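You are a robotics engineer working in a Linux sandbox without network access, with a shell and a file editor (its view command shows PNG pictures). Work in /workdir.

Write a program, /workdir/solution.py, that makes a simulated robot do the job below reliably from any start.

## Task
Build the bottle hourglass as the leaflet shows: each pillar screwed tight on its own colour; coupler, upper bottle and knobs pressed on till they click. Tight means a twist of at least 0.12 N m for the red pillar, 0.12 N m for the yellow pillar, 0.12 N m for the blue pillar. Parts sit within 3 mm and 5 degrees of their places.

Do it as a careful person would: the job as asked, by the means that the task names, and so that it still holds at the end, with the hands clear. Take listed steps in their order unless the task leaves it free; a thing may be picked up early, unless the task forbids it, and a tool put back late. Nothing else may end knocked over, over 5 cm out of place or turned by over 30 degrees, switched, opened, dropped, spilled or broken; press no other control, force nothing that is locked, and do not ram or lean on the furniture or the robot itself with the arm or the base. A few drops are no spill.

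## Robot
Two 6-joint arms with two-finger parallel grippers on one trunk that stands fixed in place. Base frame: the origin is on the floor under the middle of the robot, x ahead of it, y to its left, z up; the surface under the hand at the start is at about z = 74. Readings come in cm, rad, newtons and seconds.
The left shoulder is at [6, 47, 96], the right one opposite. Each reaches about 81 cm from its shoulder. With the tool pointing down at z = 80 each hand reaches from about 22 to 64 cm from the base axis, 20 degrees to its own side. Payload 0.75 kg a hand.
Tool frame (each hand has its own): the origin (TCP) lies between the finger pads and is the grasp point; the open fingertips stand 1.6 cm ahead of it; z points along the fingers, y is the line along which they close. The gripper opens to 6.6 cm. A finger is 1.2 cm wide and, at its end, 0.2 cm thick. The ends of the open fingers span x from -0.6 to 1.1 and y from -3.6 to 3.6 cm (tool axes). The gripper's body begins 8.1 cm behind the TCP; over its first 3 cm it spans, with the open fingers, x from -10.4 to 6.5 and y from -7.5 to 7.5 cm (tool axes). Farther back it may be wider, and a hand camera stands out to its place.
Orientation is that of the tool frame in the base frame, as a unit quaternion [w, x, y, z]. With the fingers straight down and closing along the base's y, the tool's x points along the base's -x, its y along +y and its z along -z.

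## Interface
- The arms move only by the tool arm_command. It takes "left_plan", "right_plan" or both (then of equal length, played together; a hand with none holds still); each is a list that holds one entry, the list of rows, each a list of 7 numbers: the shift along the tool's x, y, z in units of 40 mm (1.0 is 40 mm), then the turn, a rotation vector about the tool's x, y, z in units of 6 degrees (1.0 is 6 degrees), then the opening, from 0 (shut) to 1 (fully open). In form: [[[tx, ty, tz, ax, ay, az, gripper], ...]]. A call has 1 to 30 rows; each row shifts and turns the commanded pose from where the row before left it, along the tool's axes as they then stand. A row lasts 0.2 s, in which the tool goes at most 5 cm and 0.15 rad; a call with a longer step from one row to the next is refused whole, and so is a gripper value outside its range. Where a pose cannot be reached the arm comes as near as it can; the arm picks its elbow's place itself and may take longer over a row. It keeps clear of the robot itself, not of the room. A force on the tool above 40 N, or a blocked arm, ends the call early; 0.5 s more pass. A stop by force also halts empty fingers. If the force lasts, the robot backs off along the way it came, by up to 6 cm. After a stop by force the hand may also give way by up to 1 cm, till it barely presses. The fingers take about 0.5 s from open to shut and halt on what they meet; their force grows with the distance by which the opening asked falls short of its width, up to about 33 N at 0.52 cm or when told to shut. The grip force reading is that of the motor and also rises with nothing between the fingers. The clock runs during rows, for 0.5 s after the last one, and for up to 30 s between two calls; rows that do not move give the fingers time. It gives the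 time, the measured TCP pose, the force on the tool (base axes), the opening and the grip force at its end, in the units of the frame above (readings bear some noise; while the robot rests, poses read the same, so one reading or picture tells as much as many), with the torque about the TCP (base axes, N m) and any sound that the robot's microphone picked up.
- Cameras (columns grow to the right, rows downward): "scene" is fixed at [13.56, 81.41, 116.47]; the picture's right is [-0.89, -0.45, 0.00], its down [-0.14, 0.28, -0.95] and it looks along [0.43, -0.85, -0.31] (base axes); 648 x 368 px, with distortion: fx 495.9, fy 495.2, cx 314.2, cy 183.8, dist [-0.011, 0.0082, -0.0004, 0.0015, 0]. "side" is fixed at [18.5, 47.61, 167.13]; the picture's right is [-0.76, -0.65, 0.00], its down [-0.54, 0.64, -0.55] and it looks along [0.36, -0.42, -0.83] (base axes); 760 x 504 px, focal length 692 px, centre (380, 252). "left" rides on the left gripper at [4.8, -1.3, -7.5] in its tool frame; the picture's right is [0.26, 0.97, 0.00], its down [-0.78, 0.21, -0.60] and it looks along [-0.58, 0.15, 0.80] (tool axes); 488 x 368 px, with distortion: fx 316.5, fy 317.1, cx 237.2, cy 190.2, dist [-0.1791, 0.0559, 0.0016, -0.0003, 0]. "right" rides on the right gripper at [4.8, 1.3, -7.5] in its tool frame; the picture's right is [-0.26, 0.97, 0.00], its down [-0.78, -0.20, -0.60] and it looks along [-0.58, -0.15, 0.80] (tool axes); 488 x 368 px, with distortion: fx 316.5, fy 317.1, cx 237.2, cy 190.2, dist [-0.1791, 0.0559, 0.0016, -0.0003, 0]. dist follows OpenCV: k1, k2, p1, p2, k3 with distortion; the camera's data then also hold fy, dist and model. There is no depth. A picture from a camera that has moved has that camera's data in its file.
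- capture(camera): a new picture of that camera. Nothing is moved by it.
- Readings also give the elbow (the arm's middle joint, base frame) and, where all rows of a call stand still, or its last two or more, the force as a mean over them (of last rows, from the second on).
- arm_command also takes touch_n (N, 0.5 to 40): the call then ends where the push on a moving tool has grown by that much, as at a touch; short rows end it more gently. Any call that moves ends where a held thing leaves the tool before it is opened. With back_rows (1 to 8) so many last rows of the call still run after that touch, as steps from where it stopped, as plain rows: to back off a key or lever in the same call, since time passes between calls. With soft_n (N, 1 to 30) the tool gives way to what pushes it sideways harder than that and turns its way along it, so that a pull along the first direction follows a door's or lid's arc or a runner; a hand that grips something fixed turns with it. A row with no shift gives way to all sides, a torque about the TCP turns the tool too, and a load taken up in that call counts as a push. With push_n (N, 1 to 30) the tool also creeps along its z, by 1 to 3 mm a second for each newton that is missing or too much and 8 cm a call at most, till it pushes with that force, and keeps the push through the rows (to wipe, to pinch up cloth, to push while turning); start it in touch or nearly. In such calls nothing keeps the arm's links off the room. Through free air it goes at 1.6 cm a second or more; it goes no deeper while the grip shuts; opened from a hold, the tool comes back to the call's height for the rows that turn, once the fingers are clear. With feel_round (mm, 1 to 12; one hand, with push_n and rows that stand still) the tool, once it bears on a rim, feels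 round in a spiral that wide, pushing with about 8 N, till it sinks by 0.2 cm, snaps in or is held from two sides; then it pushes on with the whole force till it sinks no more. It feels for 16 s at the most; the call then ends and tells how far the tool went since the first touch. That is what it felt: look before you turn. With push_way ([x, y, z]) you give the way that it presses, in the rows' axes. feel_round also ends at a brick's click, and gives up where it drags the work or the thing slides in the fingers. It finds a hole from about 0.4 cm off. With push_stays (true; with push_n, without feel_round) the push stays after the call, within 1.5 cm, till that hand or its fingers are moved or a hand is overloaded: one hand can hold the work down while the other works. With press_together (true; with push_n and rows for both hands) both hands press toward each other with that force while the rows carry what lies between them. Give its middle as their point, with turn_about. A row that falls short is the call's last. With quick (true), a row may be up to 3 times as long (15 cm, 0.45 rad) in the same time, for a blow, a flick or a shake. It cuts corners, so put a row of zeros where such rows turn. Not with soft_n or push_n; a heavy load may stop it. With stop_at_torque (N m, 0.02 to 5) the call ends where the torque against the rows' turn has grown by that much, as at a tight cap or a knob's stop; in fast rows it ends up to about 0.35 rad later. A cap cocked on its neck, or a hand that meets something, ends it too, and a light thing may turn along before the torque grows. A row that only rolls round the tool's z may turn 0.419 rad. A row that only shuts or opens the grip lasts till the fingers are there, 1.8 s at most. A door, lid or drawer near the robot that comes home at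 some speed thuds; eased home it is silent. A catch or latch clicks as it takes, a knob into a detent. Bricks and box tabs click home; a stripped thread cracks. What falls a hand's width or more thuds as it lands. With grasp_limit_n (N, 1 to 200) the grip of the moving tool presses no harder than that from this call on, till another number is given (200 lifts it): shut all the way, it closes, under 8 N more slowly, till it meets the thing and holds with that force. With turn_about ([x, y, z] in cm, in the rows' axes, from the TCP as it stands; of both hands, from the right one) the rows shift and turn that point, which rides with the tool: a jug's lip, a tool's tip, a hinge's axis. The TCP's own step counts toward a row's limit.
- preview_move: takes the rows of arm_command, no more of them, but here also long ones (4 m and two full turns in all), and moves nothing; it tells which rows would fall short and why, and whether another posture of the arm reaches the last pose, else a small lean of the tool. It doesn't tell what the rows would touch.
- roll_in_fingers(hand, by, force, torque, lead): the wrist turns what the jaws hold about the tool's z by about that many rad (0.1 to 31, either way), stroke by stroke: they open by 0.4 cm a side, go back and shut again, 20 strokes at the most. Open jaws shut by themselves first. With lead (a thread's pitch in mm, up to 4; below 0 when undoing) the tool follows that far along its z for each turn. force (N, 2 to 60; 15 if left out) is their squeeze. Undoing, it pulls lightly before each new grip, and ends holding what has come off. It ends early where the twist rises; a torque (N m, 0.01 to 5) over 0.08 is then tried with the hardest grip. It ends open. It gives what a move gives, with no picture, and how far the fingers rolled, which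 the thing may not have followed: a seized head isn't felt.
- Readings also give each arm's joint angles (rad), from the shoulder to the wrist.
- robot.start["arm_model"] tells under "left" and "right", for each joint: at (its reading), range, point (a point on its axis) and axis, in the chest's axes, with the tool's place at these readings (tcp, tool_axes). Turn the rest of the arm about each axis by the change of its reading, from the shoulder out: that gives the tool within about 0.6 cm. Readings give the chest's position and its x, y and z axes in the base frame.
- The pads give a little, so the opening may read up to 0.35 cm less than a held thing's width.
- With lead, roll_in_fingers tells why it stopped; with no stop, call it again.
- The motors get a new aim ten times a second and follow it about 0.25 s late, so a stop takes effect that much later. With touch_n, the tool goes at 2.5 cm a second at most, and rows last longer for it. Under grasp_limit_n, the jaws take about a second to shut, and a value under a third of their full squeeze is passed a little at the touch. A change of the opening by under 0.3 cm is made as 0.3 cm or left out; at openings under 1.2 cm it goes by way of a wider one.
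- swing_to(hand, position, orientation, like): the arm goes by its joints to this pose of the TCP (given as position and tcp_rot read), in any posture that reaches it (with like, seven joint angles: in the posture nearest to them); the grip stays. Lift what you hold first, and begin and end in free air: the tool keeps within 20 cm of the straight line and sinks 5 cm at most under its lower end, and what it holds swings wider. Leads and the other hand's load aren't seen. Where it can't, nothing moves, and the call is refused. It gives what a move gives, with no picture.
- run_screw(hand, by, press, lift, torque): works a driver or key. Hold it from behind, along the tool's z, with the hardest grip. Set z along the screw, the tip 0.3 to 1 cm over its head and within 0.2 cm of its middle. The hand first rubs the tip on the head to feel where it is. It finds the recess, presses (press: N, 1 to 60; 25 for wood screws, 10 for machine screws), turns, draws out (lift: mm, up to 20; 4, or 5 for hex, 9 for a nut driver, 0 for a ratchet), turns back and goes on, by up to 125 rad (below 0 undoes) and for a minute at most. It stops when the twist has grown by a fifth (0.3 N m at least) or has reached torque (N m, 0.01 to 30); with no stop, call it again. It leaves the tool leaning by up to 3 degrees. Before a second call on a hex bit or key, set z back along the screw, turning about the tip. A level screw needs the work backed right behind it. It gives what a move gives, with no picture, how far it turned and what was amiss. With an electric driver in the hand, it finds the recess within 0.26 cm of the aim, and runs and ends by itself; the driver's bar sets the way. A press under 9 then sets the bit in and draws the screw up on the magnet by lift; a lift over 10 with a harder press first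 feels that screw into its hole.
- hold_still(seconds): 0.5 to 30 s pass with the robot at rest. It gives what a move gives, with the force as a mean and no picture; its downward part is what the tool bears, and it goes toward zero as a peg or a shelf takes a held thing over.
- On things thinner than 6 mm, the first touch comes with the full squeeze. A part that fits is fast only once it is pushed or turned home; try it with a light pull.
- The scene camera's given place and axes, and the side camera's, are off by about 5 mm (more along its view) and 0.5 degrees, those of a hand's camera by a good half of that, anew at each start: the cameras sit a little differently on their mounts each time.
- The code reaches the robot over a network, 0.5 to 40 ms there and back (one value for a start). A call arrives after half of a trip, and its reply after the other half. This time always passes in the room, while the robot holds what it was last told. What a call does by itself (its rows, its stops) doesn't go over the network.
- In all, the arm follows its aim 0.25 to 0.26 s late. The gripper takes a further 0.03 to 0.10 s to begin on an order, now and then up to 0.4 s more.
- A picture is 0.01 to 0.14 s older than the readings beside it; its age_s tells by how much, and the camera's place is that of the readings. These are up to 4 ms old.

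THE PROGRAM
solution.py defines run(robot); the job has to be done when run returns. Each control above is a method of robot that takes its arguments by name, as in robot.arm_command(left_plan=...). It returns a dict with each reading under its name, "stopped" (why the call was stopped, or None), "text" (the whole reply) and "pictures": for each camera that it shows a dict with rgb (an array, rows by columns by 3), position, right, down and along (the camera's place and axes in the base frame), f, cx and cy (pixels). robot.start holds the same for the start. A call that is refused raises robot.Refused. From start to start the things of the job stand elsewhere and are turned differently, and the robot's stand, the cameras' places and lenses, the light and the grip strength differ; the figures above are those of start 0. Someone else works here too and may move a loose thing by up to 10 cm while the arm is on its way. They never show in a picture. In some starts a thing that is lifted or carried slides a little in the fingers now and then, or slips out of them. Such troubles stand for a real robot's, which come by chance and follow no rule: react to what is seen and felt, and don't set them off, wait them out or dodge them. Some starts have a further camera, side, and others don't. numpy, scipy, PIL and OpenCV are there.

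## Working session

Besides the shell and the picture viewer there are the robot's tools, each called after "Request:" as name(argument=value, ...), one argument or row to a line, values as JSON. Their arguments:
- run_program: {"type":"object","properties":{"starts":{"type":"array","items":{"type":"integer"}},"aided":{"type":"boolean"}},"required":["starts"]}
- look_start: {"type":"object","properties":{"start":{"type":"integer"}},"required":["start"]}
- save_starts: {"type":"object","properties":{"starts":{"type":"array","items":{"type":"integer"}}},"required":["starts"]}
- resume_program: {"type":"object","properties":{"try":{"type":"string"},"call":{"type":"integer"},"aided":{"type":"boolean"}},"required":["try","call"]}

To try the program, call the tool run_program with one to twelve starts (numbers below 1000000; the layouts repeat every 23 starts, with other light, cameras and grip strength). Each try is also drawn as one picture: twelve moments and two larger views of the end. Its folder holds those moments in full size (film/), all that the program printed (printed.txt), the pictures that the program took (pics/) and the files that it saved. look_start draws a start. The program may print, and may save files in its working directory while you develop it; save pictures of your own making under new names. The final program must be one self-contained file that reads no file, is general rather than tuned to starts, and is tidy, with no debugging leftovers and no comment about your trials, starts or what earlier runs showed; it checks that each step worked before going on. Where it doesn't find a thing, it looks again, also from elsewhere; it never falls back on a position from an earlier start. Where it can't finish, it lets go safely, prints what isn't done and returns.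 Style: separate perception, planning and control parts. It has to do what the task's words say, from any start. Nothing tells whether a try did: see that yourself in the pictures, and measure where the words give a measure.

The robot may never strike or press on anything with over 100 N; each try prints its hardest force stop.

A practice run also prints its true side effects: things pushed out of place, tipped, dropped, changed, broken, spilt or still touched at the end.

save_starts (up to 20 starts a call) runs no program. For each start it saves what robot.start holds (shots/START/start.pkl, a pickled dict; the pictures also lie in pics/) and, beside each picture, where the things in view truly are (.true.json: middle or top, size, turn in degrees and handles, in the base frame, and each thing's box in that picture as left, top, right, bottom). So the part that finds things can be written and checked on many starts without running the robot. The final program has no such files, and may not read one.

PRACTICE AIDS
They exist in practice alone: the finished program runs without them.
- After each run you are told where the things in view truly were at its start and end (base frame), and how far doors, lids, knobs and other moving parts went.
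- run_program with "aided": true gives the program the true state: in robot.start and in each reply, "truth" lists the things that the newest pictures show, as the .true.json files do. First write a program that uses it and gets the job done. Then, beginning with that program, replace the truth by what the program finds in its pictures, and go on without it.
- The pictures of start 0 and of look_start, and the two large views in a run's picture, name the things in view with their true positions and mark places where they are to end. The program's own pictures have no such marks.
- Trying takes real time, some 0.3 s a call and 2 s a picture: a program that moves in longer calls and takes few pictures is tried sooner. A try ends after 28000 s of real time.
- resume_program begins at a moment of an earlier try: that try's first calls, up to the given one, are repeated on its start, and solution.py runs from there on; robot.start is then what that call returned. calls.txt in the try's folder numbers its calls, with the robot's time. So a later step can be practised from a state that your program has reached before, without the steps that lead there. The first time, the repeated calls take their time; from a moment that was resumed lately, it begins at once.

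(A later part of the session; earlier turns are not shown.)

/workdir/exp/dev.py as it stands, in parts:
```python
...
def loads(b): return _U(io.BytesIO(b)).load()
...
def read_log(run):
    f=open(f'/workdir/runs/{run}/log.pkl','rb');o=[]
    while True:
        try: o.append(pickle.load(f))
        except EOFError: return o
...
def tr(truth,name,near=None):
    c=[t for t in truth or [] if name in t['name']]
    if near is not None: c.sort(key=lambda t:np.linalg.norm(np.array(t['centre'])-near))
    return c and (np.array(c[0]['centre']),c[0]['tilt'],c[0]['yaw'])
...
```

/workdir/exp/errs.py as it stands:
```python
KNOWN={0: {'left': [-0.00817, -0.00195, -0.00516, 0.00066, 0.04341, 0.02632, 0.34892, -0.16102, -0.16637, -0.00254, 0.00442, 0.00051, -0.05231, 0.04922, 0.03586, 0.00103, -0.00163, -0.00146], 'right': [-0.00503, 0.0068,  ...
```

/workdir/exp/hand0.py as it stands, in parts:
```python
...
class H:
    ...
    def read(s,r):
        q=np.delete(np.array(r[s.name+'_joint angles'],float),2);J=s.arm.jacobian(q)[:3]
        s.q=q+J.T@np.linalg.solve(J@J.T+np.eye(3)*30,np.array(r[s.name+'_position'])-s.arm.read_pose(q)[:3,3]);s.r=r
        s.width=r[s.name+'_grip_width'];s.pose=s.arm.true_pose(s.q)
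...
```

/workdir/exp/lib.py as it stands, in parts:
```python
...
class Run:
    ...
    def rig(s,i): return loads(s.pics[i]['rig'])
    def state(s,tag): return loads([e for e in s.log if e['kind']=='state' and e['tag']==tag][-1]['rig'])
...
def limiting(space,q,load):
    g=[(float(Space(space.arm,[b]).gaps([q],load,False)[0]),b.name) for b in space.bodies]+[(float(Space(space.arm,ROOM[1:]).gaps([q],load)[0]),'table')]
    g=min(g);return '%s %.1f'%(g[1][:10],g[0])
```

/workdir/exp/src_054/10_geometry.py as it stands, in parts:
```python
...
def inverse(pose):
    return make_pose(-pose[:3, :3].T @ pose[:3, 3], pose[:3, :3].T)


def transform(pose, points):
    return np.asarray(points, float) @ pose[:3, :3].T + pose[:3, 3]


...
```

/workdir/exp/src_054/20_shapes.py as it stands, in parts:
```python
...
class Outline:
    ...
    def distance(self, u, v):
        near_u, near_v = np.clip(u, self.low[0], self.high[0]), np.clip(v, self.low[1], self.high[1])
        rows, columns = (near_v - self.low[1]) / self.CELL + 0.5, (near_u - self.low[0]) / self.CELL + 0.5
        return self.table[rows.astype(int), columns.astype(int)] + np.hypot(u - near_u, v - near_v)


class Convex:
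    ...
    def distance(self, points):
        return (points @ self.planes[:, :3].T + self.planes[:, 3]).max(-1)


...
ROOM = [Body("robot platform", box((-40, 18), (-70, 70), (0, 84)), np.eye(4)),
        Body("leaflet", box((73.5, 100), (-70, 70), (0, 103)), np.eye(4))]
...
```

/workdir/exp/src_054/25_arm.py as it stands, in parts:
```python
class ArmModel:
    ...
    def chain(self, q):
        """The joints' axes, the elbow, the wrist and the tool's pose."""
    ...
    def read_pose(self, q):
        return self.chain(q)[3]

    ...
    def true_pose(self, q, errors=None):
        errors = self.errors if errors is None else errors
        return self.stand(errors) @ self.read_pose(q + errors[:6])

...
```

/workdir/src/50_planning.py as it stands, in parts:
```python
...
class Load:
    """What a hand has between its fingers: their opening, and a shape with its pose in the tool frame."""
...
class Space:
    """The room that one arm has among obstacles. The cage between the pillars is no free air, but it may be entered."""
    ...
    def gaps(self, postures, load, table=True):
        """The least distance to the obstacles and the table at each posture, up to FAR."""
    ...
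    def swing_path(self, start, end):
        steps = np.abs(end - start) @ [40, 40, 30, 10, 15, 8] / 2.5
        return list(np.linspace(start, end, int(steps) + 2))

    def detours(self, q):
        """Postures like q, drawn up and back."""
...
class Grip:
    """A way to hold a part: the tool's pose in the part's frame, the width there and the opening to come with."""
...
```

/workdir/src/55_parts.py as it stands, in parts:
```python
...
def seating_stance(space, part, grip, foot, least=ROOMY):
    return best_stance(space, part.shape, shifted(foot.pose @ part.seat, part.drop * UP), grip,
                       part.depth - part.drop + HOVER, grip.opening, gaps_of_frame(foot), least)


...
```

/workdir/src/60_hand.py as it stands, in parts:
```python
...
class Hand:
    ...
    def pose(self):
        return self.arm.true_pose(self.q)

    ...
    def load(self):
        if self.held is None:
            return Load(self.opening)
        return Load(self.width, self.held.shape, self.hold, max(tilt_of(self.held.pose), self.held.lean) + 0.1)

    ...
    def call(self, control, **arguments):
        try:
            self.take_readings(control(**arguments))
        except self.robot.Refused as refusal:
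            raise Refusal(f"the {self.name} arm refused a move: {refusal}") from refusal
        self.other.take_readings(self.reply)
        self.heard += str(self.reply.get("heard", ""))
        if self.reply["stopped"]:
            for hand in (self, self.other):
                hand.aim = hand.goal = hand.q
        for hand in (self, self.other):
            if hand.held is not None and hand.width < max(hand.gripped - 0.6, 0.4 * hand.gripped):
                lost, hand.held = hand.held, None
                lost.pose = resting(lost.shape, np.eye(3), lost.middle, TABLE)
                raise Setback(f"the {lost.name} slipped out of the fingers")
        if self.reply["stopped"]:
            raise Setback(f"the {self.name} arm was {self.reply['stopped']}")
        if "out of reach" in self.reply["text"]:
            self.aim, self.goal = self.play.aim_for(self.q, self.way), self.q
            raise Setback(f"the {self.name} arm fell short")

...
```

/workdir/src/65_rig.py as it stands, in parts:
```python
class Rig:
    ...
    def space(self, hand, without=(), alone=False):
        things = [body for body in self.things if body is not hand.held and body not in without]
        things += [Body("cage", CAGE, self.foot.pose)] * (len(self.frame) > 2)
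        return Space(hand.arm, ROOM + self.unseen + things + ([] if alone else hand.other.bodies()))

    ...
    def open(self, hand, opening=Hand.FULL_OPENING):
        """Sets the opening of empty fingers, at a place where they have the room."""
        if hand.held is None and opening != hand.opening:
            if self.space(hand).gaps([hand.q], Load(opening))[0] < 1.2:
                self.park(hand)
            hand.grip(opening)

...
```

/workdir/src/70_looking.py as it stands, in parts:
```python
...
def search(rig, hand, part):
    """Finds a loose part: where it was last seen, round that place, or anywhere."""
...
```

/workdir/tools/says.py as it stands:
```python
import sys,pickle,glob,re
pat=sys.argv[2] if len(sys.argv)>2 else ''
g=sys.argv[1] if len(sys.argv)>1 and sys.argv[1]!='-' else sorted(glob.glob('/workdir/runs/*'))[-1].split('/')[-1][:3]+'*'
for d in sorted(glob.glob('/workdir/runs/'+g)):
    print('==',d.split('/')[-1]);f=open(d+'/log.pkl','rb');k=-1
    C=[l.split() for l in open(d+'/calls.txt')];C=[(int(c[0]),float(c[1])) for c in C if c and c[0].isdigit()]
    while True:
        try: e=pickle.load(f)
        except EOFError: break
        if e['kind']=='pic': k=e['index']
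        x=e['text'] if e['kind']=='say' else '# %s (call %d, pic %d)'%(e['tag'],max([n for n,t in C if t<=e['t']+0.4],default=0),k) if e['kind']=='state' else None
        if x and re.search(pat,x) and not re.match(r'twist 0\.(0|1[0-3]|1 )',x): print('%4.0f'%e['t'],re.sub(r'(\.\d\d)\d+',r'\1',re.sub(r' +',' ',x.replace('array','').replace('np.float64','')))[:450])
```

```bash
cd /workdir && python - <<'EOF'
exec(open('/workdir/exp/lib.py').read())
R=Run('055_start106');rig=R.state('end');h=rig.left;part=h.held
sp=rig.space(h,alone=True);print(h.q,h.pose[:3,3],limiting(sp,h.q,h.load),h.load.lean)
st=seating_stance(sp,part,Grip(inverse(h.hold),h.width,3.4),rig.foot)
print(st.merit,len(st.loaded))
for q in st.loaded[::3]+st.loaded[-1:]: print(q,h.arm.true_pose(q)[:3,3],limiting(sp,q,h.load))
sp=rig.space(h)
print(rig.right.pose[:3,3])
for name,q in (('start',h.goal),('end',st.loaded[-1])):
  for d in sp.detours(q)[1:]:
    path=sp.swing_path(q,d);g=sp.gaps(path,h.load);k=g.argmin();print(name,(h.arm.true_pose(d)-h.arm.true_pose(q))[:3,3],g.round(1)[:8],limiting(sp,path[k],h.load))
EOF
```

```text
[-0.04  0.92  0.91  0.95  1.36 -1.76] [64.06 33.84 89.89] leaflet 2.2 3.241592653589793
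0.8965716418349999 4
[ 1.41  0.82  1.24 -1.03  1.28  1.98] [30.96 -1.86 86.43] foot 0.1
[ 1.45  0.78  1.23 -1.01  1.34  1.95] [29.04 -2.19 88.84] cage 1.8
[ 1.45  0.78  1.23 -1.01  1.34  1.95] [29.04 -2.19 88.84] cage 1.8
[ 30.05 -33.07 108.44]
start [-6.51  2.17 -0.76] [2.2 2.4 2.6 2.7 3.  3.  3.  3. ] leaflet 2.2
start [-15.78   5.25  -1.68] [2.2 2.5 2.8 3.  3.  3.  3.  3. ] leaflet 2.2
start [ 0.03 -0.19  5.27] [2.2 2.2 2.2 2.2] leaflet 2.2
start [-6.31  1.85  4.69] [2.2 2.6 3.  3.  3.  3.  3.  3. ] leaflet 2.2
start [-15.29   4.78   3.96] [2.2 2.6 3.  3.  3.  3.  3.  3. ] leaflet 2.2
start [-0.02 -0.32 12.45] [2.2 2.  1.8 1.7 1.7 1.9 3. ] leaflet 1.7
start [-6.19  1.49 12.21] [2.2 2.6 3.  3.  3.  3.  3.  3. ] leaflet 2.2
start [-14.87   4.23  11.75] [2.2 2.6 3.  3.  3.  3.  3.  3. ] leaflet 2.2
start [-6.25  1.32 22.43] [2.2 2.5 2.9 3.  3.  3.  3.  3. ] leaflet 2.2
start [-14.74   3.77  22.42] [2.2 2.6 3.  3.  3.  3.  3.  3. ] leaflet 2.2
end [-3.3   5.92 -0.57] [1.8 1.6 1.4 1.3 1.2 1.3 1.4 1.5] cage 1.2
end [-7.98 14.14 -1.28] [1.8 1.7 1.6 1.6 1.7 1.8 1.8 1.8] robot plat 1.4
end [ 0.21 -0.09  5.27] [1.8 1.8 1.8 1.8] cage 1.8
end [-2.96  5.69  4.84] [1.8 1.6 1.4 1.3 1.2 1.2 1.2 1.4] cage 1.2
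end [-7.48 13.61  4.28] [1.8 1.7 1.6 1.6 1.6 1.7 1.9 2.1] cage 1.6
end [ 0.41 -0.14 12.54] [1.8 2.  2.1 2.1 2.  2.2 3. ] cage 1.8
end [-2.6   5.5  12.31] [1.8 1.6 1.5 1.4 1.2 1.1 1.1 1.1] cage 1.1
end [-6.94 13.15 11.99] [1.8 1.7 1.6 1.6 1.6 1.7 1.8 2. ] cage 1.6
end [ 0.32 -0.22 22.35] [1.8 2.2 2.6 2.8 3.  3.  3.  3. ] cage 1.8
end [-2.4   5.44 22.56] [1.8 1.8 1.8 1.7 1.5 2.4 2.4 2.3] cage 1.5
end [-6.54 12.95 22.54] [1.8 1.8 1.7 1.7 1.7 1.8 1.8 2. ] cage 1.7
```

```bash
cd /workdir && cat src/20_shapes.py | sed -n 95,214p; python - <<'EOF'
exec(open('/workdir/exp/lib.py').read())
R=Run('055_start105');rig=R.rig(82);h=rig.right
for e in R.log:
    if 'r' in e and 267<e['r']['t']<280 and e['h']=='right':
        q=e['q'];print(q,'out' if 'out of reach' in e['r']['text'] else '',[(b.name,round(float(Space(h.arm,[b]).gaps([q],Load(0),False)[0]),1)) for b in ROOM],h.arm.chain(q)[2],e['r']['text'][e['r']['text'].find('out of reach')+40:][:90].replace('\n','/') if 'out of reach' in e['r']['text'] else '')
EOF
```

```text
    """A flat shape with round holes, each as radius and centre, and round spots of other materials."""

    def __init__(self, corners, height, material, symmetry=1, holes=(), spots=(), showing=()):
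        self.corners, self.height, self.material, self.symmetry = corners, height, material, symmetry
        self.holes, self.spots, self.looks, self.clear = list(holes), list(spots), [self, *showing], False
        self.radius, self.middle = np.linalg.norm(corners, axis=1).max(), UP * height / 2
        self.outline = Outline(corners, *[circle(r, 24, centre) for r, centre in holes])
        rim = along_polyline(np.vstack([corners, corners[:1]]), 1.0)
        self.points = np.vstack([at_height(rim, 0), at_height(rim, height)])

    def distance(self, points):
        across = self.outline.distance(points[..., 0], points[..., 1])
        return np.maximum(across, np.abs(points[..., 2] - self.height / 2) - self.height / 2)


def tube(outer, inner, height, material, base=0.0):
    return Lathe((inner, base, material), (outer, base, material), (outer, height, material), (inner, height, material))


def flipped(profile):
    """The profile of a turned shape that stands on its head."""
    height = max(z for _, z, _ in profile)
    return [(r, height - z, below[2]) for (r, z, _), below in zip(profile, profile[-1:] + profile[:-1])][::-1]


def pillar_shape(colour):
    return Lathe((0, 0, "brass"), (0.28, 0, "brass"), (0.38, 0.87, "wood"), (0.89, 0.87, "wood"),
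                 (0.89, 1.68, "wood"), (0.61, 2.25, "wood"), (0.69, 4.25, colour), (0.7, 6.87, "wood"),
                 (0.72, 10, "wood"), (0.64, 15.05, "wood"), (1.13, 16.03, colour), (1.13, 18.5, "wood"),
                 (0.8, 19.07, "wood"), (0.8, 19.89, "wood"), (0.38, 19.89, "brass"), (0.38, 22.62, "brass"),
                 (0, 22.7, "brass"))


def yoke_shape():
    half = np.array([(0.94, 1.63), (1.25, 1.43), (2.4, 1.1), (6.2, 1.1), (6.8, 0.55)])
    arm = at_height(np.vstack([half * [1, -1], half[:0:-1]]), 0)
    corners = np.vstack([arm @ about_z(k * 120 * DEG).T for k in range(3)])[:, :2]
    return Plate(corners, 1.0, "wood", 3, [(0.75, (0, 0))] + [(0.43, centre) for centre in PILLAR_SPOTS])


PILLAR_SPOTS = circle(PILLAR_CIRCLE, 3)
FOOT = Plate(circle(7.8, 90), 2.2, "wood", 1, [(0.7, (0, 0))] + [(0.38, centre) for centre in PILLAR_SPOTS],
             [(1.455, centre, colour) for centre, colour in zip(PILLAR_SPOTS, PILLAR_COLOURS)])
PILLARS = {colour: pillar_shape(colour) for colour in PILLAR_COLOURS}
YOKE = yoke_shape()
CUP_PROFILE = [(0, 0, "beech"), (0.55, 0, "beech"), (0.67, 0.12, "beech"), (0.67, 0.85, "cork"), (2.68, 0.85, "cork"),
               (2.68, 2.29, "cork"), (2.26, 2.29, "cork"), (2.26, 1.29, "cork"), (0, 1.29, "cork")]
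BOTTLE_PROFILE = [(0, 0, "glass"), (1.95, 0, "glass"), (2.19, 0.25, "glass"), (2.19, 5.16, "glass"), (1.8, 6.1, "glass"),
                  (1.27, 6.8, "glass"), (0.92, 7.25, "glass"), (0.92, 9, "glass"), (0, 9, "glass")]
LOWER_CUP, UPPER_CUP = Lathe(*CUP_PROFILE), Lathe(*flipped(CUP_PROFILE))
SAND_BOTTLE = Lathe(*BOTTLE_PROFILE, showing=[tube(1.93, 0, 4.18, "sand", 0.6)])
EMPTY_BOTTLE = Lathe(*flipped(BOTTLE_PROFILE), showing=[tube(2.25, 2.19, 5.0, "tape", 4.3)])
COUPLER = Lathe((0, 1.4, "brass"), (0.97, 1.4, "black"), (0.97, 0, "black"), (1.27, 0, "black"), (1.39, 0.12, "black"),
                (1.39, 2.19, "brass"), (1.39, 2.61, "black"), (1.39, 2.88, "black"), (1.27, 3.0, "black"),
                (0.97, 3.0, "black"), (0.97, 1.6, "brass"), (0, 1.6, "brass"))
CAGE = tube(3.5, 0, 23.5, "air")
COLLAR = tube(0.96, 0.48, 0.8, "brass")
KNOB = Lathe((0, 1.2, "hole"), (0.42, 1.2, "hole"), (0.42, 0, "beech"), (0.63, 0, "beech"), (0.77, 0.08, "beech"),
             (1.01, 0.5, "beech"), (1.09, 1.0, "beech"), (1.01, 1.5, "beech"), (0.77, 1.93, "beech"),
             (0.42, 2.21, "beech"), (0, 2.31, "beech"))


@dataclass(eq=False)
class Body:
    """A shape with its pose, as far as it is known."""

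    name: str
    shape: object
    pose: np.ndarray = None

    @property
    def middle(self):
        return transform(self.pose, self.shape.middle)


def tray_fittings(pegs, sockets):
    """The floor, back wall, rims, pegs and sockets of a tray, as bodies placed in its frame."""
    walls = [box((14.5, 15), (-13, 13), (0, 4.2)), box((-15, -14.6), (-13, 13), (0, 1.1)),
             box((-15, 15), (-13, -12.6), (0, 1.1)), box((-15, 15), (12.6, 13), (0, 1.1))]
    stands = [(tube(0.32, 0, 0.6, "grey"), spot) for spot in pegs] + sockets
    return ([Body("tray floor", box((-15, 15), (-13, 13), (0, 0.6), 1.2), np.eye(4))]
            + [Body("tray wall", shape, np.eye(4)) for shape in walls]
            + [Body("stand", shape, make_pose([*spot, 0.6])) for shape, spot in stands])


TRAY = Plate(rectangle(-15, 15, -13, 13), 1.1, "grey", showing=[Plate(rectangle(14.5, 15, -13, 13), 4.2, "grey")])
TRAY_FITTINGS = {
    LEFT: tray_fittings(itertools.product((-12, -6.7), (1, 5.2, 9.4)),
                        [(tube(1.55, 1.05, 2.5, "grey"), (9.3, y)) for y in (-8, 0, 8)]),
    RIGHT: tray_fittings([], [(tube(1.8, 1.0, 1.5, "grey"), (8, -7)), (tube(1.8, 0.75, 0.9, "grey"), (-10, 7.5))])}
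ROOM = [Body("robot platform", box((-40, 18), (-70, 70), (0, 84)), np.eye(4)),
        Body("leaflet", box((73.5, 100), (-70, 70), (0, 103)), np.eye(4))]


class Gripper:
    """The hull of a hand in its tool frame: convex pieces, and points on them with their padding."""

    FINGER = ((1.47, -0.12, 0.85, 0.0, 0.2), (-3.6, -1.9, 1.85, 0.44, 2.25),
              (-5.1, -2.58, 2.7, 0.57, 2.5), (-6.0, -1.85, 1.9, 0.65, 2.3), (-7.5, -1.85, 1.85, 0.0, 2.3))

    def __init__(self, side):
        self.side = side
        levels = [np.array([(x, y, z) for x in (x0, x1) for y in (y0, y1)]) for z, x0, x1, y0, y1 in self.FINGER]
        stretches = (np.vstack(levels[:2]), 0.5), (np.vstack(levels[1:4]), 0.8), (np.vstack(levels[3:]), 1.3)
        self.fingers = [(Convex(corners * [1, way, 1], spacing), way)
                        for corners, spacing in stretches for way in (1, -1)]
        self.housing = [box((-1.65, 1.65), (-7.6, 7.6), (-9.9, -7.5), 1.6),
                        box((1.6, 6.35), (-1.3 * side - 1, -1.3 * side + 1), (-10.5, -7.2), 1.3),
                        box((-10.5, -4), (-2.3, 2.3), (-14.2, -9.2), 1.6),
                        box((-3.8, 2.9), (-3, 3), (-22, -8.7), 3)]

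    def pieces(self, opening):
        """The convex pieces, each with its place in the tool frame."""
        return ([(shape, np.array([0, way * opening / 2, 0])) for shape, way in self.fingers]
                + [(shape, np.zeros(3)) for shape in self.housing])

    def cloud(self, opening):
        pieces = self.pieces(opening)
        padding = [np.full(len(shape.points), 0.2 * (shape in self.housing)) for shape, _ in pieces]
        return np.vstack([shape.points + place for shape, place in pieces]), np.concatenate(padding)
[ 1.07  0.55  2.06 -0.54 -0.54  0.32]  [('robot platform', 1.7), ('leaflet', 3.0)] [ 23.22 -15.43  92.71] 
[ 1.06  0.69  2.03 -0.47 -0.65  0.23]  [('robot platform', 1.5), ('leaflet', 3.0)] [ 23.45 -15.75  87.74] 
[ 1.06  0.7   2.03 -0.47 -0.66  0.22] out [('robot platform', 1.5), ('leaflet', 3.0)] [ 23.5  -15.61  87.59] rm can: row 4 (row 4: the arm would meet the robot's body; short by 0.5 cm and 0.017 rad)/
[ 1.06  0.7   2.03 -0.47 -0.66  0.22] out [('robot platform', 1.5), ('leaflet', 3.0)] [ 23.51 -15.6   87.59] rm can: row 1 (row 1: the arm would meet the robot's body; short by 0.9 cm and 0.0 rad)/ri
[ 1.06  0.7   2.03 -0.47 -0.66  0.22] out [('robot platform', 1.5), ('leaflet', 3.0)] [ 23.51 -15.59  87.59] rm can: row 1 (row 1: the arm would meet the robot's body; short by 1.1 cm and 0.017 rad)/
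[ 1.06  0.7   2.03 -0.47 -0.65  0.22] out [('robot platform', 1.5), ('leaflet', 3.0)] [ 23.52 -15.58  87.61] rm can: row 1 (row 1: the arm would meet the robot's body; short by 1.0 cm and 0.0 rad)/ri
[ 1.06  0.55  2.06 -0.55 -0.54  0.31]  [('robot platform', 2.1), ('leaflet', 3.0)] [ 23.54 -15.64  92.68] 
[ 1.07  0.63  2.05 -0.48 -0.6   0.25] out [('robot platform', 1.3), ('leaflet', 3.0)] [ 23.3  -15.53  89.77] rm can: row 5 (row 5: the arm would meet the robot's body; short by 1.0 cm and 0.0 rad)/ri
[ 1.07  0.57  2.06 -0.53 -0.56  0.29]  [('robot platform', 1.6), ('leaflet', 3.0)] [ 23.31 -15.57  92.05] 
[ 1.07  0.55  2.06 -0.53 -0.54  0.3 ]  [('robot platform', 1.9), ('leaflet', 3.0)] [ 23.32 -15.61  92.6 ] 
```

View /workdir/runs/055_start105/film.png

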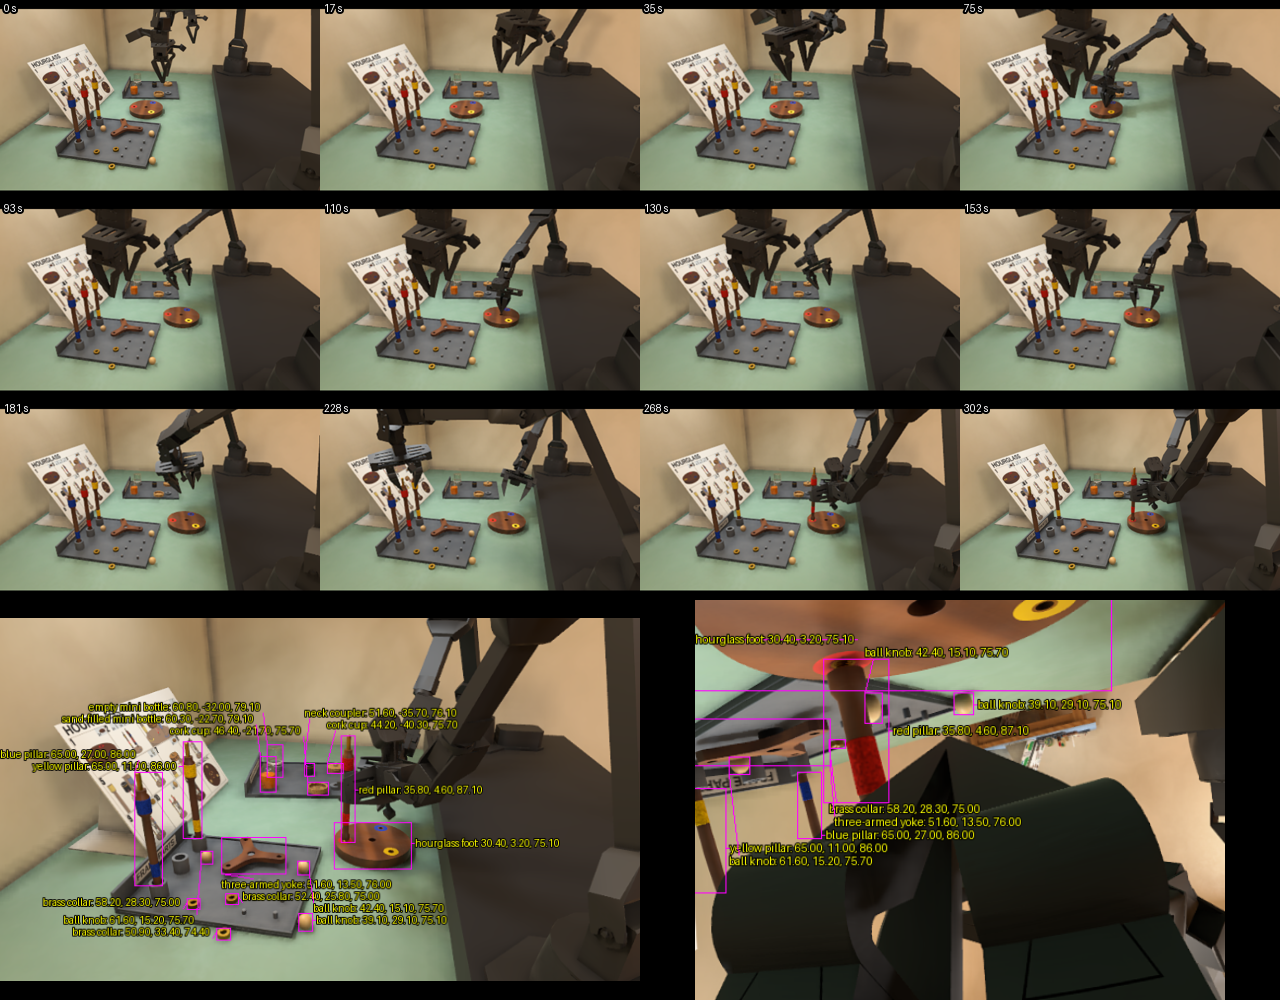

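```bash
cd /workdir && python - <<'EOF'
exec(open('/workdir/exp/lib.py').read())
out=[]
for d in sorted(glob.glob('runs/0[345][0-9]_*')):
    try: L=read_log(os.path.basename(d));rig=loads([x for x in L if 'rig' in x][0]['rig'])
    except Exception: continue
    for e in L:
        if 'r' in e and 'qc' in e:
            arm=getattr(rig,e['h']).arm;T=arm.read_pose(e['qc'] if 'out of reach' not in e['r']['text'] else e['q'])
            if T[0,3]>36 or T[2,3]>100: continue
            gs=[ROOM[0].shape.distance(transform(T,s.points)).min() for s in arm.gripper.housing]
            out.append((round(min(gs),2),int(np.argmin(gs)),"robot's body" in e['r']['text'],d[5:],round(e['r']['t'])))
out.sort()
for o in out[:22]: print(o)
EOF
sed -n 1,94p src/20_shapes.py
```

```text
(np.float64(-1.8), 3, False, '051_start0', 79)
(np.float64(-1.79), 3, False, '051_start0', 69)
(np.float64(-1.79), 3, False, '051_start0', 71)
(np.float64(-1.79), 3, False, '051_start0', 81)
(np.float64(-1.58), 3, False, '051_start0', 70)
(np.float64(-1.37), 3, False, '051_start0', 82)
(np.float64(-1.18), 3, True, '051_start0', 72)
(np.float64(-1.16), 3, False, '051_start0', 65)
(np.float64(-1.16), 3, False, '051_start0', 83)
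(np.float64(-1.09), 3, True, '051_start0', 64)
(np.float64(-1.09), 3, True, '051_start0', 67)
(np.float64(-1.09), 3, True, '051_start0', 68)
(np.float64(-1.08), 3, True, '051_start0', 66)
(np.float64(-1.08), 3, True, '051_start0', 68)
(np.float64(-1.04), 3, False, '051_start0', 76)
(np.float64(-0.67), 0, True, '055_start105', 277)
(np.float64(-0.67), 0, True, '055_start105', 295)
(np.float64(-0.66), 0, True, '055_start105', 295)
(np.float64(-0.66), 0, True, '055_start105', 296)
(np.float64(-0.66), 0, True, '055_start105', 297)
(np.float64(-0.62), 3, False, '051_start0', 63)
(np.float64(-0.57), 0, True, '055_start105', 289)


# ======================================================================================
# Models
# ======================================================================================

LEFT, RIGHT = 1, -1
TABLE = 74.0
TRAY_FLOOR = 74.6
PILLAR_CIRCLE = 5.6
PILLAR_COLOURS = ("red", "yellow", "blue")


def along_polyline(corners, spacing):
    """Points about evenly spread along a chain of corners."""
    corners = np.asarray(corners, float)
    return np.vstack([np.linspace(a, b, int(np.linalg.norm(b - a) / spacing) + 1, endpoint=False)
                      for a, b in zip(corners, corners[1:])] + [corners[-1:]])


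def circle(radius, count, centre=(0, 0)):
    angles = np.arange(count) * 2 * np.pi / count
    return np.c_[np.cos(angles), np.sin(angles)] * radius + centre


def rectangle(x0, x1, y0, y1):
    return np.array([(x0, y0), (x1, y0), (x1, y1), (x0, y1)], float)


def at_height(points, height):
    return np.c_[points, np.full(len(points), height)]


class Outline:
    """The signed distance to polygons in a plane, read from a table."""

    CELL = 0.03

    def __init__(self, *polygons):
        self.low, self.high = polygons[0].min(0) - 1.5, polygons[0].max(0) + 1.5
        mask = np.zeros(((self.high - self.low) / self.CELL + 2).astype(int)[::-1], np.uint8)
        cv2.fillPoly(mask, [np.round((p - self.low) / self.CELL).astype(np.int32) for p in polygons], 1)
        self.table = self.CELL * (cv2.distanceTransform(1 - mask, cv2.DIST_L2, 0)
                                  - cv2.distanceTransform(mask, cv2.DIST_L2, 0))

    def distance(self, u, v):
        near_u, near_v = np.clip(u, self.low[0], self.high[0]), np.clip(v, self.low[1], self.high[1])
        rows, columns = (near_v - self.low[1]) / self.CELL + 0.5, (near_u - self.low[0]) / self.CELL + 0.5
        return self.table[rows.astype(int), columns.astype(int)] + np.hypot(u - near_u, v - near_v)


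class Convex:
    """The convex hull of some corners."""

    def __init__(self, corners, spacing=None):
        self.points = corners = np.asarray(corners, float)
        self.looks, self.clear, self.middle = [self], False, corners.mean(0)
        hull = ConvexHull(corners)
        self.planes = np.unique(hull.equations.round(4), axis=0)
        if spacing:
            shares = np.array([(a, b, 24 - a - b) for a in range(25) for b in range(25 - a)]) / 24
            dense = np.vstack([shares @ corners[face] for face in hull.simplices])
            kept = np.unique(np.round(dense / spacing), axis=0, return_index=True)[1]
            self.points = np.vstack([corners, dense[kept]])

    def distance(self, points):
        return (points @ self.planes[:, :3].T + self.planes[:, 3]).max(-1)


def box(xs, ys, zs, spacing=None):
    return Convex(list(itertools.product(xs, ys, zs)), spacing)


class Lathe:
    """A turned shape. Its profile lists radius, height and the material from there to the next."""

    symmetry = 48

    def __init__(self, *profile, showing=()):
        self.profile = np.array([corner[:2] for corner in profile], float)
        self.materials = [corner[2] for corner in profile]
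        self.radius, self.height = self.profile.max(0)
        self.middle = UP * self.height / 2
        self.looks, self.clear = [self, *showing], "glass" in self.materials
        self.outline = Outline(np.vstack([self.profile, self.profile[:1], self.profile[:1] * [-1, 1],
                                          self.profile[::-1] * [-1, 1], self.profile[:1] * [-1, 1]]))
        self.points = np.vstack([at_height(circle(r, int(r * 7) + 4), z)
                                 for r, z in along_polyline(self.profile, 1.0)])

    def distance(self, points):
        return self.outline.distance(np.hypot(points[..., 0], points[..., 1]), points[..., 2])


class Plate:
```

```bash
cd /workdir && cat src/30_vision.py
```

```text
# ======================================================================================
# Perception
# ======================================================================================

@dataclass
class Edges:
    """Points on the edges of a shape, each with a second point along its edge and a third on its face."""

    points: np.ndarray
    ahead: np.ndarray
    inside: np.ndarray
    materials: np.ndarray

    @staticmethod
    def of(points, along, inward, material):
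        return Edges(points, points + 0.02 * unit(along), points + 0.02 * unit(inward), np.full(len(points), material))

    @staticmethod
    def joined(pieces):
        return Edges(*[np.concatenate(column) for column in zip(*[vars(p).values() for p in pieces])])

    def where(self, kept):
        return Edges(*[column[kept] for column in vars(self).values()])

    def moved(self, pose):
        return Edges(transform(pose, self.points), transform(pose, self.ahead), transform(pose, self.inside), self.materials)


def lathe_edges(shape, eye, spacing):
    """The rims, paint borders and side contours of a turned shape, as seen from an eye in its frame."""
    corners, pieces = shape.profile, []
    steps = np.roll(corners, -1, axis=0) - corners
    normals = unit(steps[:, ::-1] * [1, -1])
    for k, (radius, height) in enumerate(corners):
        material, before = shape.materials[k], shape.materials[k - 1]
        if radius > 0:
            outward = at_height(circle(1, int(2 * np.pi * radius / spacing) + 6), 0)
            points, along = outward * radius + height * UP, np.cross(UP, outward)
            seen = [np.sum((eye - points) * (outward * r + z * UP), axis=1) > 0 for r, z in normals[[k - 1, k]]]
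            bend = normals[k - 1] @ steps[k] / np.linalg.norm(steps[k])
            marked = seen[0] & seen[1] & (material != before or normals[k - 1] @ normals[k] < 0.7)
            faces = (before, -steps[k - 1]), (material, steps[k])
            for side, (face, (r, z)) in enumerate(faces):
                kept = seen[side] & ~seen[1 - side] & (bend < 0) | marked & (side == (before in DULL))
                pieces.append(Edges.of(points, along, outward * r + z * UP, face).where(kept))
        if normals[k, 0] > 0.2:
            count = int(np.linalg.norm(steps[k]) / spacing) + 1
            r, z = (corners[k] + np.outer((np.arange(count) + 0.5) / count, steps[k])).T
            cosine = (r - normals[k, 1] / normals[k, 0] * (eye[2] - z)) / max(np.hypot(*eye[:2]), 1e-6)
            for way in (1, -1):
                angles = heading(eye) + way * np.arccos(np.clip(cosine, -1, 1))
                outward = np.c_[np.cos(angles), np.sin(angles), 0 * angles]
                pieces.append(Edges.of(outward * r[:, None] + np.outer(z, UP), outward * steps[k, 0] + steps[k, 1] * UP,
                                       -outward * normals[k, 0] - normals[k, 1] * UP, material).where(abs(cosine) < 0.97))
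    return Edges.joined(pieces)


def plate_edges(shape, eye, spacing):
    """The outline of a plate and the holes and paint spots on the face that an eye in its frame sees."""
    near, far = (shape.height, 0) if eye[2] > shape.height / 2 else (0, shape.height)
    rim = along_polyline(np.vstack([shape.corners, shape.corners[:1]]), 1.5 * spacing)
    middles, along = (rim[1:] + rim[:-1]) / 2, at_height(np.diff(rim, axis=0), 0)
    inward = np.cross(UP, along)
    facing = np.sum((eye - at_height(middles, far)) * inward, axis=1) < 0
    pieces = [Edges.of(at_height(middles, near), along, inward, shape.material),
              Edges.of(at_height(middles, far), along, 0 * along + (near - far) * UP, shape.material).where(facing)]
    for radius, centre, material in [(*hole, "hole") for hole in shape.holes] + shape.spots:
        outward = at_height(circle(1, int(2 * np.pi * radius / spacing) + 6), 0)
        pieces.append(Edges.of(outward * radius + [*centre, near], np.cross(UP, outward), -outward, material))
    return Edges.joined(pieces)


def hidden(points, eyes, bodies, margin):
    """Which points are hidden from their eyes, found by stepping along the lines of sight."""
    rays = eyes - points
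    lengths = np.linalg.norm(rays, axis=1)
    rays, covered = rays / lengths[:, None], np.zeros(len(points), bool)
    for body in bodies:
        into = inverse(body.pose)
        starts, ways = transform(into, points), rays @ into[:3, :3].T + 1e-9
        bounds = np.array([body.shape.points.min(0) - 0.3, body.shape.points.max(0) + 0.3])
        crossings = np.sort((bounds[:, None] - starts) / ways, axis=0)
        first, last = np.maximum(crossings[0].max(1), 0.2), np.minimum(crossings[1].min(1), lengths - 2)
        rows = np.flatnonzero((first < last) & ~covered)
        if len(rows):
            travel = np.linspace(first[rows], last[rows], 8 + 2 * int((last - first)[rows].max()))
            distances = body.shape.distance(starts[rows] + travel[..., None] * ways[rows])
            covered[rows] = np.any(distances < np.minimum(margin, 0.25 * travel - 0.1), axis=0)
    return covered


def colour_likeness(rgb, material):
    """How like a material each pixel's colour is, from 0 to 255."""
    pale, deep, scatter = COLOURS[material]
    red, green, blue = cv2.split(np.log(rgb + 8))
    u, v, (du, dv) = red - green - pale[0], blue - green - pale[1], np.subtract(deep, pale).tolist()
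    share = np.clip((u * du + v * dv) / (du * du + dv * dv), 0, 1)
    misfit = ((u - share * du) ** 2 + (v - share * dv) ** 2) / scatter ** 2
    if material in DARKNESS:
        misfit += (np.maximum(green - np.median(green[::8, ::8]) + DARKNESS[material], 0) / 0.25) ** 2
    return (255 * np.exp(-misfit / 2)).astype(np.uint8)


class Picture:
    """A picture with its camera, and the pieces of the robot that may be in the way."""

    def __init__(self, data, arm, q, robot_bodies):
        self.arm, self.q, self.given, self.robot_bodies = arm, q, camera_pose(data), robot_bodies
        self.camera, self.maps = arm.true_camera(q, self.given), {}
        self.focal = np.array([data["f"], data.get("fy", data["f"])])
        self.centre = np.array([data["cx"], data["cy"]])
        self.distortion = np.array(data.get("dist", np.zeros(5)), float)
        self.size = np.array(data["rgb"].shape[1::-1])
        self.rgb = cv2.GaussianBlur(data["rgb"].astype(np.float32), (0, 0), 0.7)
        dx, dy = [cv2.Sobel(self.rgb, cv2.CV_32F, *order, scale=1 / 8) for order in ((1, 0), (0, 1))]
        self.slopes = np.dstack([(dx * dx).sum(2), 2 * (dx * dy).sum(2), (dy * dy).sum(2)])

    def project(self, points, camera=None):
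        """Pixels of points; those far out of view come to lie outside the picture."""
        seen = transform(inverse(self.camera if camera is None else camera), points)
        flat = np.clip(seen[..., :2] / np.maximum(seen[..., 2:], 0.01), -1.4, 1.4)
        k1, k2, p1, p2, k3 = self.distortion
        x, y = flat[..., 0], flat[..., 1]
        r = x * x + y * y
        skew = np.stack([2 * p1 * x * y + p2 * (r + 2 * x * x), p1 * (r + 2 * y * y) + 2 * p2 * x * y], axis=-1)
        return (flat * (1 + r * (k1 + r * (k2 + r * k3)))[..., None] + skew) * self.focal + self.centre

    def on_level(self, pixels, height):
        """The points at a height that are seen at these pixels."""
        matrix = np.array([[self.focal[0], 0, self.centre[0]], [0, self.focal[1], self.centre[1]], [0, 0, 1]])
        flat = cv2.undistortPoints(np.asarray(pixels, float).reshape(-1, 1, 2), matrix, self.distortion)[:, 0]
        rays = at_height(flat, 1) @ self.camera[:3, :3].T
        return self.camera[:3, 3] + rays * (height - self.camera[2, 3]) / np.minimum(rays[:, 2:], -0.01)

    def within(self, pixels, border=3):
        return np.all((pixels > border) & (pixels < self.size - border), axis=-1)

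    def shows(self, points, others=()):
        shown = self.within(self.project(points))
        shown[shown] = ~hidden(points[shown], self.camera[:3, 3], [*self.robot_bodies, *others], 0.15)
        return shown

    def outline(self, body, step):
        """The edges that a body turns to the camera, about `step` pixels apart."""
        eye = transform(inverse(body.pose), self.camera[:3, 3])
        spacing = step * np.linalg.norm(self.camera[:3, 3] - body.middle) / self.focal[0]
        edges = Edges.joined([(lathe_edges if isinstance(look, Lathe) else plate_edges)(look, eye, spacing)
                              for look in body.shape.looks]).moved(body.pose)
        return edges.where(~hidden(edges.points, self.camera[:3, 3], opaque([body]), -0.07))

    def edges(self, body, others, step=4.0):
        """The edges of a body that are in view."""
        edges = self.outline(body, step)
        return edges.where(self.shows(edges.points, opaque([other for other in others if other is not body])))

    def trace(self, edges):
        """The pixels of edges, and their normals in the picture, pointing off their faces."""
        pixels = self.project(edges.points)
        normals = unit(self.project(edges.ahead) - pixels)[:, ::-1] * [1, -1]
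        return pixels, normals * np.where(np.sum(normals * (self.project(edges.inside) - pixels), axis=1) > 0, -1, 1)[:, None]

    def fits(self, edges, normals, spots):
        """How well each edge, with its normal, suits the picture at each of a row of pixels."""
        slopes, (x, y) = sample(self.slopes, spots), normals.T[..., None].astype(np.float32)
        across = slopes[..., 0] * (1.7 * x * x - 0.7) + slopes[..., 1] * (1.7 * x * y) + slopes[..., 2] * (1.7 * y * y - 0.7)
        strength = np.sqrt(np.maximum(across, 0))
        return strength / (strength + 5) * self.likeness(edges.materials, spots - 1.5 * normals[:, None])

    def vote(self, edges, reach):
        """The shift in pixels, up to `reach`, at which the edges fit the picture best."""
        pixels, normals = self.trace(edges)
        ticks = np.arange(-int(reach), int(reach) + 1) * 1.0
        shifts = np.stack(np.meshgrid(ticks, ticks), axis=-1).reshape(-1, 2)
        scores = self.fits(edges, normals, pixels[:, None] + shifts).mean(0)
        return shifts[np.argmax(scores * (1 - 0.15 * np.sum(shifts ** 2, axis=1) / max(reach, 1) ** 2))]

    def likeness(self, materials, spots):
        """How well the colours at some pixels suit the materials, one material for each row of them."""
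        found = np.ones(spots.shape[:2], np.float32)
        for material in set(materials) & set(COLOURS):
            found[materials == material] = 0.2 + 0.8 / 255 * sample(self.map(material), spots[materials == material])
        return found

    def map(self, material):
        if material not in self.maps:
            self.maps[material] = colour_likeness(self.rgb, material)
        return self.maps[material]

    def free_view(self):
        """A mask of the pixels that the camera's own fingers leave free."""
        if "free" not in self.maps:
            mask = self.maps["free"] = np.pad(np.ones(self.size[::-1] - 8, np.uint8), 4)
            for body in self.robot_bodies:
                points = transform(body.pose, body.shape.points)
                if body.name == "finger" and np.linalg.norm(body.pose[:3, 3] - self.camera[:3, 3]) < 12:
                    cv2.fillConvexPoly(mask, cv2.convexHull(self.project(points).astype(np.int32)), 0)
        return self.maps["free"]

    def match(self, edges, reach, shift=(0, 0)):
        """For each edge, the offset along its normal to the step in colour that suits it best, and a weight."""
        pixels, normals = self.trace(edges)
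        ticks = np.arange(-np.ceil(reach) - 1, np.ceil(reach) + 1.1, 0.5)
        spots = (pixels + shift)[:, None] + ticks[:, None] * normals[:, None]
        colours = sum(sample(self.rgb, spots + side * normals[:, None, ::-1] * [1, -1], cv2.INTER_CUBIC)
                      for side in (-1, 0, 1)) / 3
        slopes = np.linalg.norm(colours[:, 2:] - colours[:, :-2], axis=2)
        before, slope, after = slopes[:, :-2], slopes[:, 1:-1], slopes[:, 2:]
        weights = ((slope >= before) & (slope > after) & (slope > 2)) * slope / (slope + 6)
        weights *= self.likeness(edges.materials, spots[:, 2:-2] - 1.5 * normals[:, None])
        best = np.arange(len(pixels)), np.argmax(weights * np.exp(-0.7 * (ticks[2:-2] / reach) ** 2), axis=1)
        finer = 0.25 * (before - after)[best] / np.minimum((before - 2 * slope + after)[best], -1e-6)
        return ticks[2:-2][best[1]] + np.clip(finer, -0.3, 0.3) + normals @ shift, weights[best]


def sample(image, spots, interpolation=cv2.INTER_LINEAR):
    return cv2.remap(image, spots.astype(np.float32), None, interpolation, borderMode=cv2.BORDER_REPLICATE)


def opaque(bodies):
    return [Body(body.name, look, body.pose) for body in bodies for look in body.shape.looks if not look.clear]


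STILL = np.full(6, 1e-4)


@dataclass
class Guess:
    """Bodies that move as one, and the spread of their shift and of their turn about a pivot, along some axes."""

    bodies: list
    spread: np.ndarray
    pivot: np.ndarray = None
    axes: np.ndarray = field(default_factory=lambda: np.eye(3))
    support: np.ndarray = None


def share_found(guess):
    """The share of a fitted guess's edges that lie on edges in the pictures; few edges count for less."""
    return guess.support.sum() / (len(guess.support) + 4)


class Fit:
    """Moves guessed bodies, and the cameras a little, till their edges lie on the edges in the pictures."""

    CAMERA_SPREAD = np.array([0.12] * 3 + [0.2 * DEG] * 3)
    BANDS = (3.5, 3.0, 2.5, 2.0, 2.0)
    EDGE_NOISE = 0.5

    def __init__(self, pictures, guesses, others=(), camera_spread=CAMERA_SPREAD):
        self.pictures, self.guesses = pictures, guesses
        self.others = list({*others, *[body for guess in guesses for body in guess.bodies]})
        self.pivots = [guess.bodies[0].middle if guess.pivot is None else guess.pivot for guess in guesses]
        self.pivots += [picture.camera[:3, 3] for picture in pictures]
        scales = [np.kron(np.eye(2), guess.axes) / guess.spread for guess in guesses]
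        cameras = np.broadcast_to(camera_spread, (len(pictures), 6))
        self.prior = block_diag(*[scale @ scale.T for scale in scales], np.diag(cameras.ravel() ** -2))
        self.changes = np.zeros((len(self.pivots), 6))
        self.leeway = [np.linalg.norm(guess.spread[:3]) + 0.2 for guess in guesses]

    def run(self, reach=28):
        """Each guess is first searched for, up to `reach` pixels off; with none it is only refined."""
        for stage, band in list(enumerate(self.BANDS))[0 if reach else 3:]:
            pairs = []
            for (i, guess), (k, picture) in itertools.product(enumerate(self.guesses), enumerate(self.pictures)):
                edges = Edges.joined([picture.edges(body, self.others) for body in guess.bodies])
                if len(edges.points) < 8:
                    continue
                scale = picture.focal[0] / np.linalg.norm(edges.points.mean(0) - picture.camera[:3, 3])
                shift = np.zeros(2) if stage else picture.vote(edges, min(1.3 * self.leeway[i] * scale + 2, reach))
                pixels, normals = picture.trace(edges)
                offsets, weights = picture.match(edges, band, shift)
                pairs.append([i, k, edges.points, normals, np.sum(pixels * normals, axis=1) + offsets, weights])
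            for softness in (band / 2 if stage else 8, band / 2, band / 3):
                misses = self.improve(pairs, softness)
        for i, guess in enumerate(self.guesses):
            fits = [np.minimum(pair[5] / 0.5, 1) / (1 + miss ** 4) for pair, miss in zip(pairs, misses) if pair[0] == i]
            guess.support = np.concatenate(fits + [np.zeros(0)])
        return self

    def improve(self, pairs, softness):
        """One Gauss-Newton step; it gives each edge's miss in pixels."""
        normal, gradient, misses = self.prior.copy(), self.prior @ self.changes.ravel(), []
        for i, k, points, normals, targets, weights in pairs:
            picture, j = self.pictures[k], len(self.guesses) + k
            offsets = np.sum(picture.project(points + 0.01 * np.eye(4, 3)[:, None]) * normals, axis=2)
            slopes, miss = (offsets[:3] - offsets[3]).T / 0.01, offsets[3] - targets
            jacobian = np.zeros((len(points), *self.changes.shape))
            jacobian[:, i] = np.c_[slopes, np.cross(points - self.pivots[i], slopes)]
            jacobian[:, j] = -np.c_[slopes, np.cross(points - self.pivots[j], slopes)]
            jacobian = jacobian.reshape(len(points), -1)
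            weighted = jacobian.T * weights / (1 + (miss / softness) ** 2) ** 2 / self.EDGE_NOISE ** 2
            normal, gradient = normal + weighted @ jacobian, gradient + weighted @ miss
            misses.append(miss)
        self.covariance = np.linalg.inv(normal)
        steps = -(self.covariance @ gradient).reshape(-1, 6)
        motions = [make_pose(pivot) @ small_pose(step) @ make_pose(-pivot) for pivot, step in zip(self.pivots, steps)]
        for guess, motion in zip(self.guesses, motions):
            for body in guess.bodies:
                body.pose = motion @ body.pose
        for picture, motion in zip(self.pictures, motions[len(self.guesses):]):
            picture.camera = motion @ picture.camera
        for pair in pairs:
            pair[2] = transform(motions[pair[0]], pair[2])
        self.changes, self.pivots = self.changes + steps, self.pivots + steps[:, :3]
        return misses
```

```bash
cd /workdir && python - <<'EOF'
exec(open('/workdir/exp/lib.py').read())
import re
for s in (101,102,103,106,107):
    R=Run('055_start%d'%s);strokes=[];last=-9;foot=None;out=[]
    for e in R.log:
        if e['kind']=='pic' and e['truth']:
            f=tr(e['truth'],'foot')
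            if f and strokes:
                print(s,' '.join('r%.2f/%.2f'%(np.ptp(np.array(k)[:,:2],axis=0).max()/2,max(np.array(k)[:,3])) for k in strokes),'foot moved',(f[0]-foot[0])[:2],f[2]-foot[2]);strokes=[]
            foot=f or foot
        if e['kind']=='say' and e['text'].startswith('twist'):
            v=np.array(re.search(r'\[(.*)\]',e['text']).group(1).split(),float)
            if e['t']-last>3: strokes.append([])
            strokes[-1].append([*v,float(e['text'].split()[1])]);last=e['t']
    print('  grip',max(e['r']['left_gripper_force'] for e in R.log if 'r' in e),max(e['r']['right_gripper_force'] for e in R.log if 'r' in e))
EOF
python tools/says.py 055_start101 '' | awk '$1>1150 && $1<1192' | cut -c1-150; python - <<'EOF'
exec(open('/workdir/exp/lib.py').read())
R=Run('055_start101')
for e in R.log:
    if e['kind']=='pic' and 1150<e['t']<1190: print('%4.0f'%e['t'],'pic',e['index'],e['h'],[(t['centre'],t['tilt']) for t in e['truth'] if 'collar' in t['name'] and t['centre'][2]<90],loads(e['rig']).parts[11].middle)
EOF
```

```text
101 r0.05/0.13 r0.17/0.15 r0.07/0.12 r0.03/0.27 r0.01/0.31 foot moved [0. 0.] 0.0
101 r0.15/0.13 r0.55/0.13 r0.19/0.12 r0.66/0.17 foot moved [0.9 2.7] 9.0
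101 r0.00/0.08 r0.00/0.35 r0.12/0.23 r0.00/0.32 r0.14/0.30 foot moved [0.2 0. ] -2.0
101 r0.06/0.11 r0.14/0.12 r0.11/0.10 r0.06/0.27 r0.04/0.30 foot moved [-0.2  0. ] 0.0
  grip 33.8 33.9
102 r0.02/0.12 r0.02/0.18 r0.02/0.14 r0.21/0.12 r0.09/0.15 r0.00/0.22 r0.04/0.32 foot moved [-0.1  0. ] -2.0
102 r0.09/0.13 r0.12/0.14 r0.17/0.12 r0.06/0.26 r0.08/0.27 foot moved [0.5 0.3] 1.0
102 r0.13/0.12 r0.07/0.13 r0.21/0.16 r0.10/0.23 r0.06/0.33 foot moved [0.4 0.1] -2.0
  grip 33.8 33.7
103 r0.10/0.15 r0.57/0.15 r0.19/0.14 r0.12/0.22 r0.05/0.29 foot moved [0.8 0.4] -5.0
103 r0.18/0.16 r0.22/0.14 r0.25/0.16 r0.11/0.32 r0.00/0.29 foot moved [-0.3  0. ] -1.0
103 r0.28/0.13 r0.23/0.14 r0.40/0.15 r0.04/0.27 r0.18/0.30 foot moved [-0.7 -0.4] 1.0
  grip 30.7 30.4
106 r0.12/0.14 r0.15/0.16 r0.08/0.14 r0.07/0.26 r0.02/0.30 foot moved [0.5 0.2] -4.0
106 r0.12/0.16 r0.15/0.16 r0.08/0.13 r0.12/0.37 r0.00/0.32 foot moved [0. 0.] 0.0
  grip 33.5 26.6
107 r0.01/0.14 r0.03/0.18 r0.02/0.12 r0.03/0.12 r0.26/0.20 r0.11/0.38 foot moved [0.3 0. ] -3.0
107 r0.23/0.13 r0.23/0.15 r0.06/0.13 r0.07/0.25 r0.01/0.36 foot moved [-0.3  0. ] 0.0
107 r0.09/0.16 r0.09/0.18 r0.06/0.13 r0.11/0.15 r0.00/0.18 r0.01/0.14 r0.00/0.29 r0.02/0.32 foot moved [0.2 0.3] 2.0
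  grip 27.0 26.6
1165 took collar on the blue pillar 0.0 1.8 80 0.26
1166 RETRY the fingers missed the collar on the blue pillar
1188 took collar on the blue pillar 1.88 1.8 80 0.28
1152 pic 196 left [([39.5, 23.0, 74.4], 0)] [39.86 22.84 74.4 ]
1154 pic 197 left [([39.5, 23.0, 74.4], 0)] [39.86 22.84 74.4 ]
1160 pic 198 left [([39.5, 23.0, 74.4], 0)] [40.04 22.85 74.39]
1162 pic 199 left [([39.5, 23.0, 74.4], 0)] [40.01 22.89 74.42]
1171 pic 200 left [([38.7, 22.4, 74.4], 0)] [40.06 22.87 74.38]
1173 pic 201 left [([38.7, 22.4, 74.4], 0)] [40.06 22.87 74.38]
1181 pic 202 left [([38.7, 22.4, 74.4], 0)] [39.25 22.35 74.41]
1186 pic 203 left [([38.7, 22.4, 74.4], 0)] [39.28 22.25 74.6 ]
```

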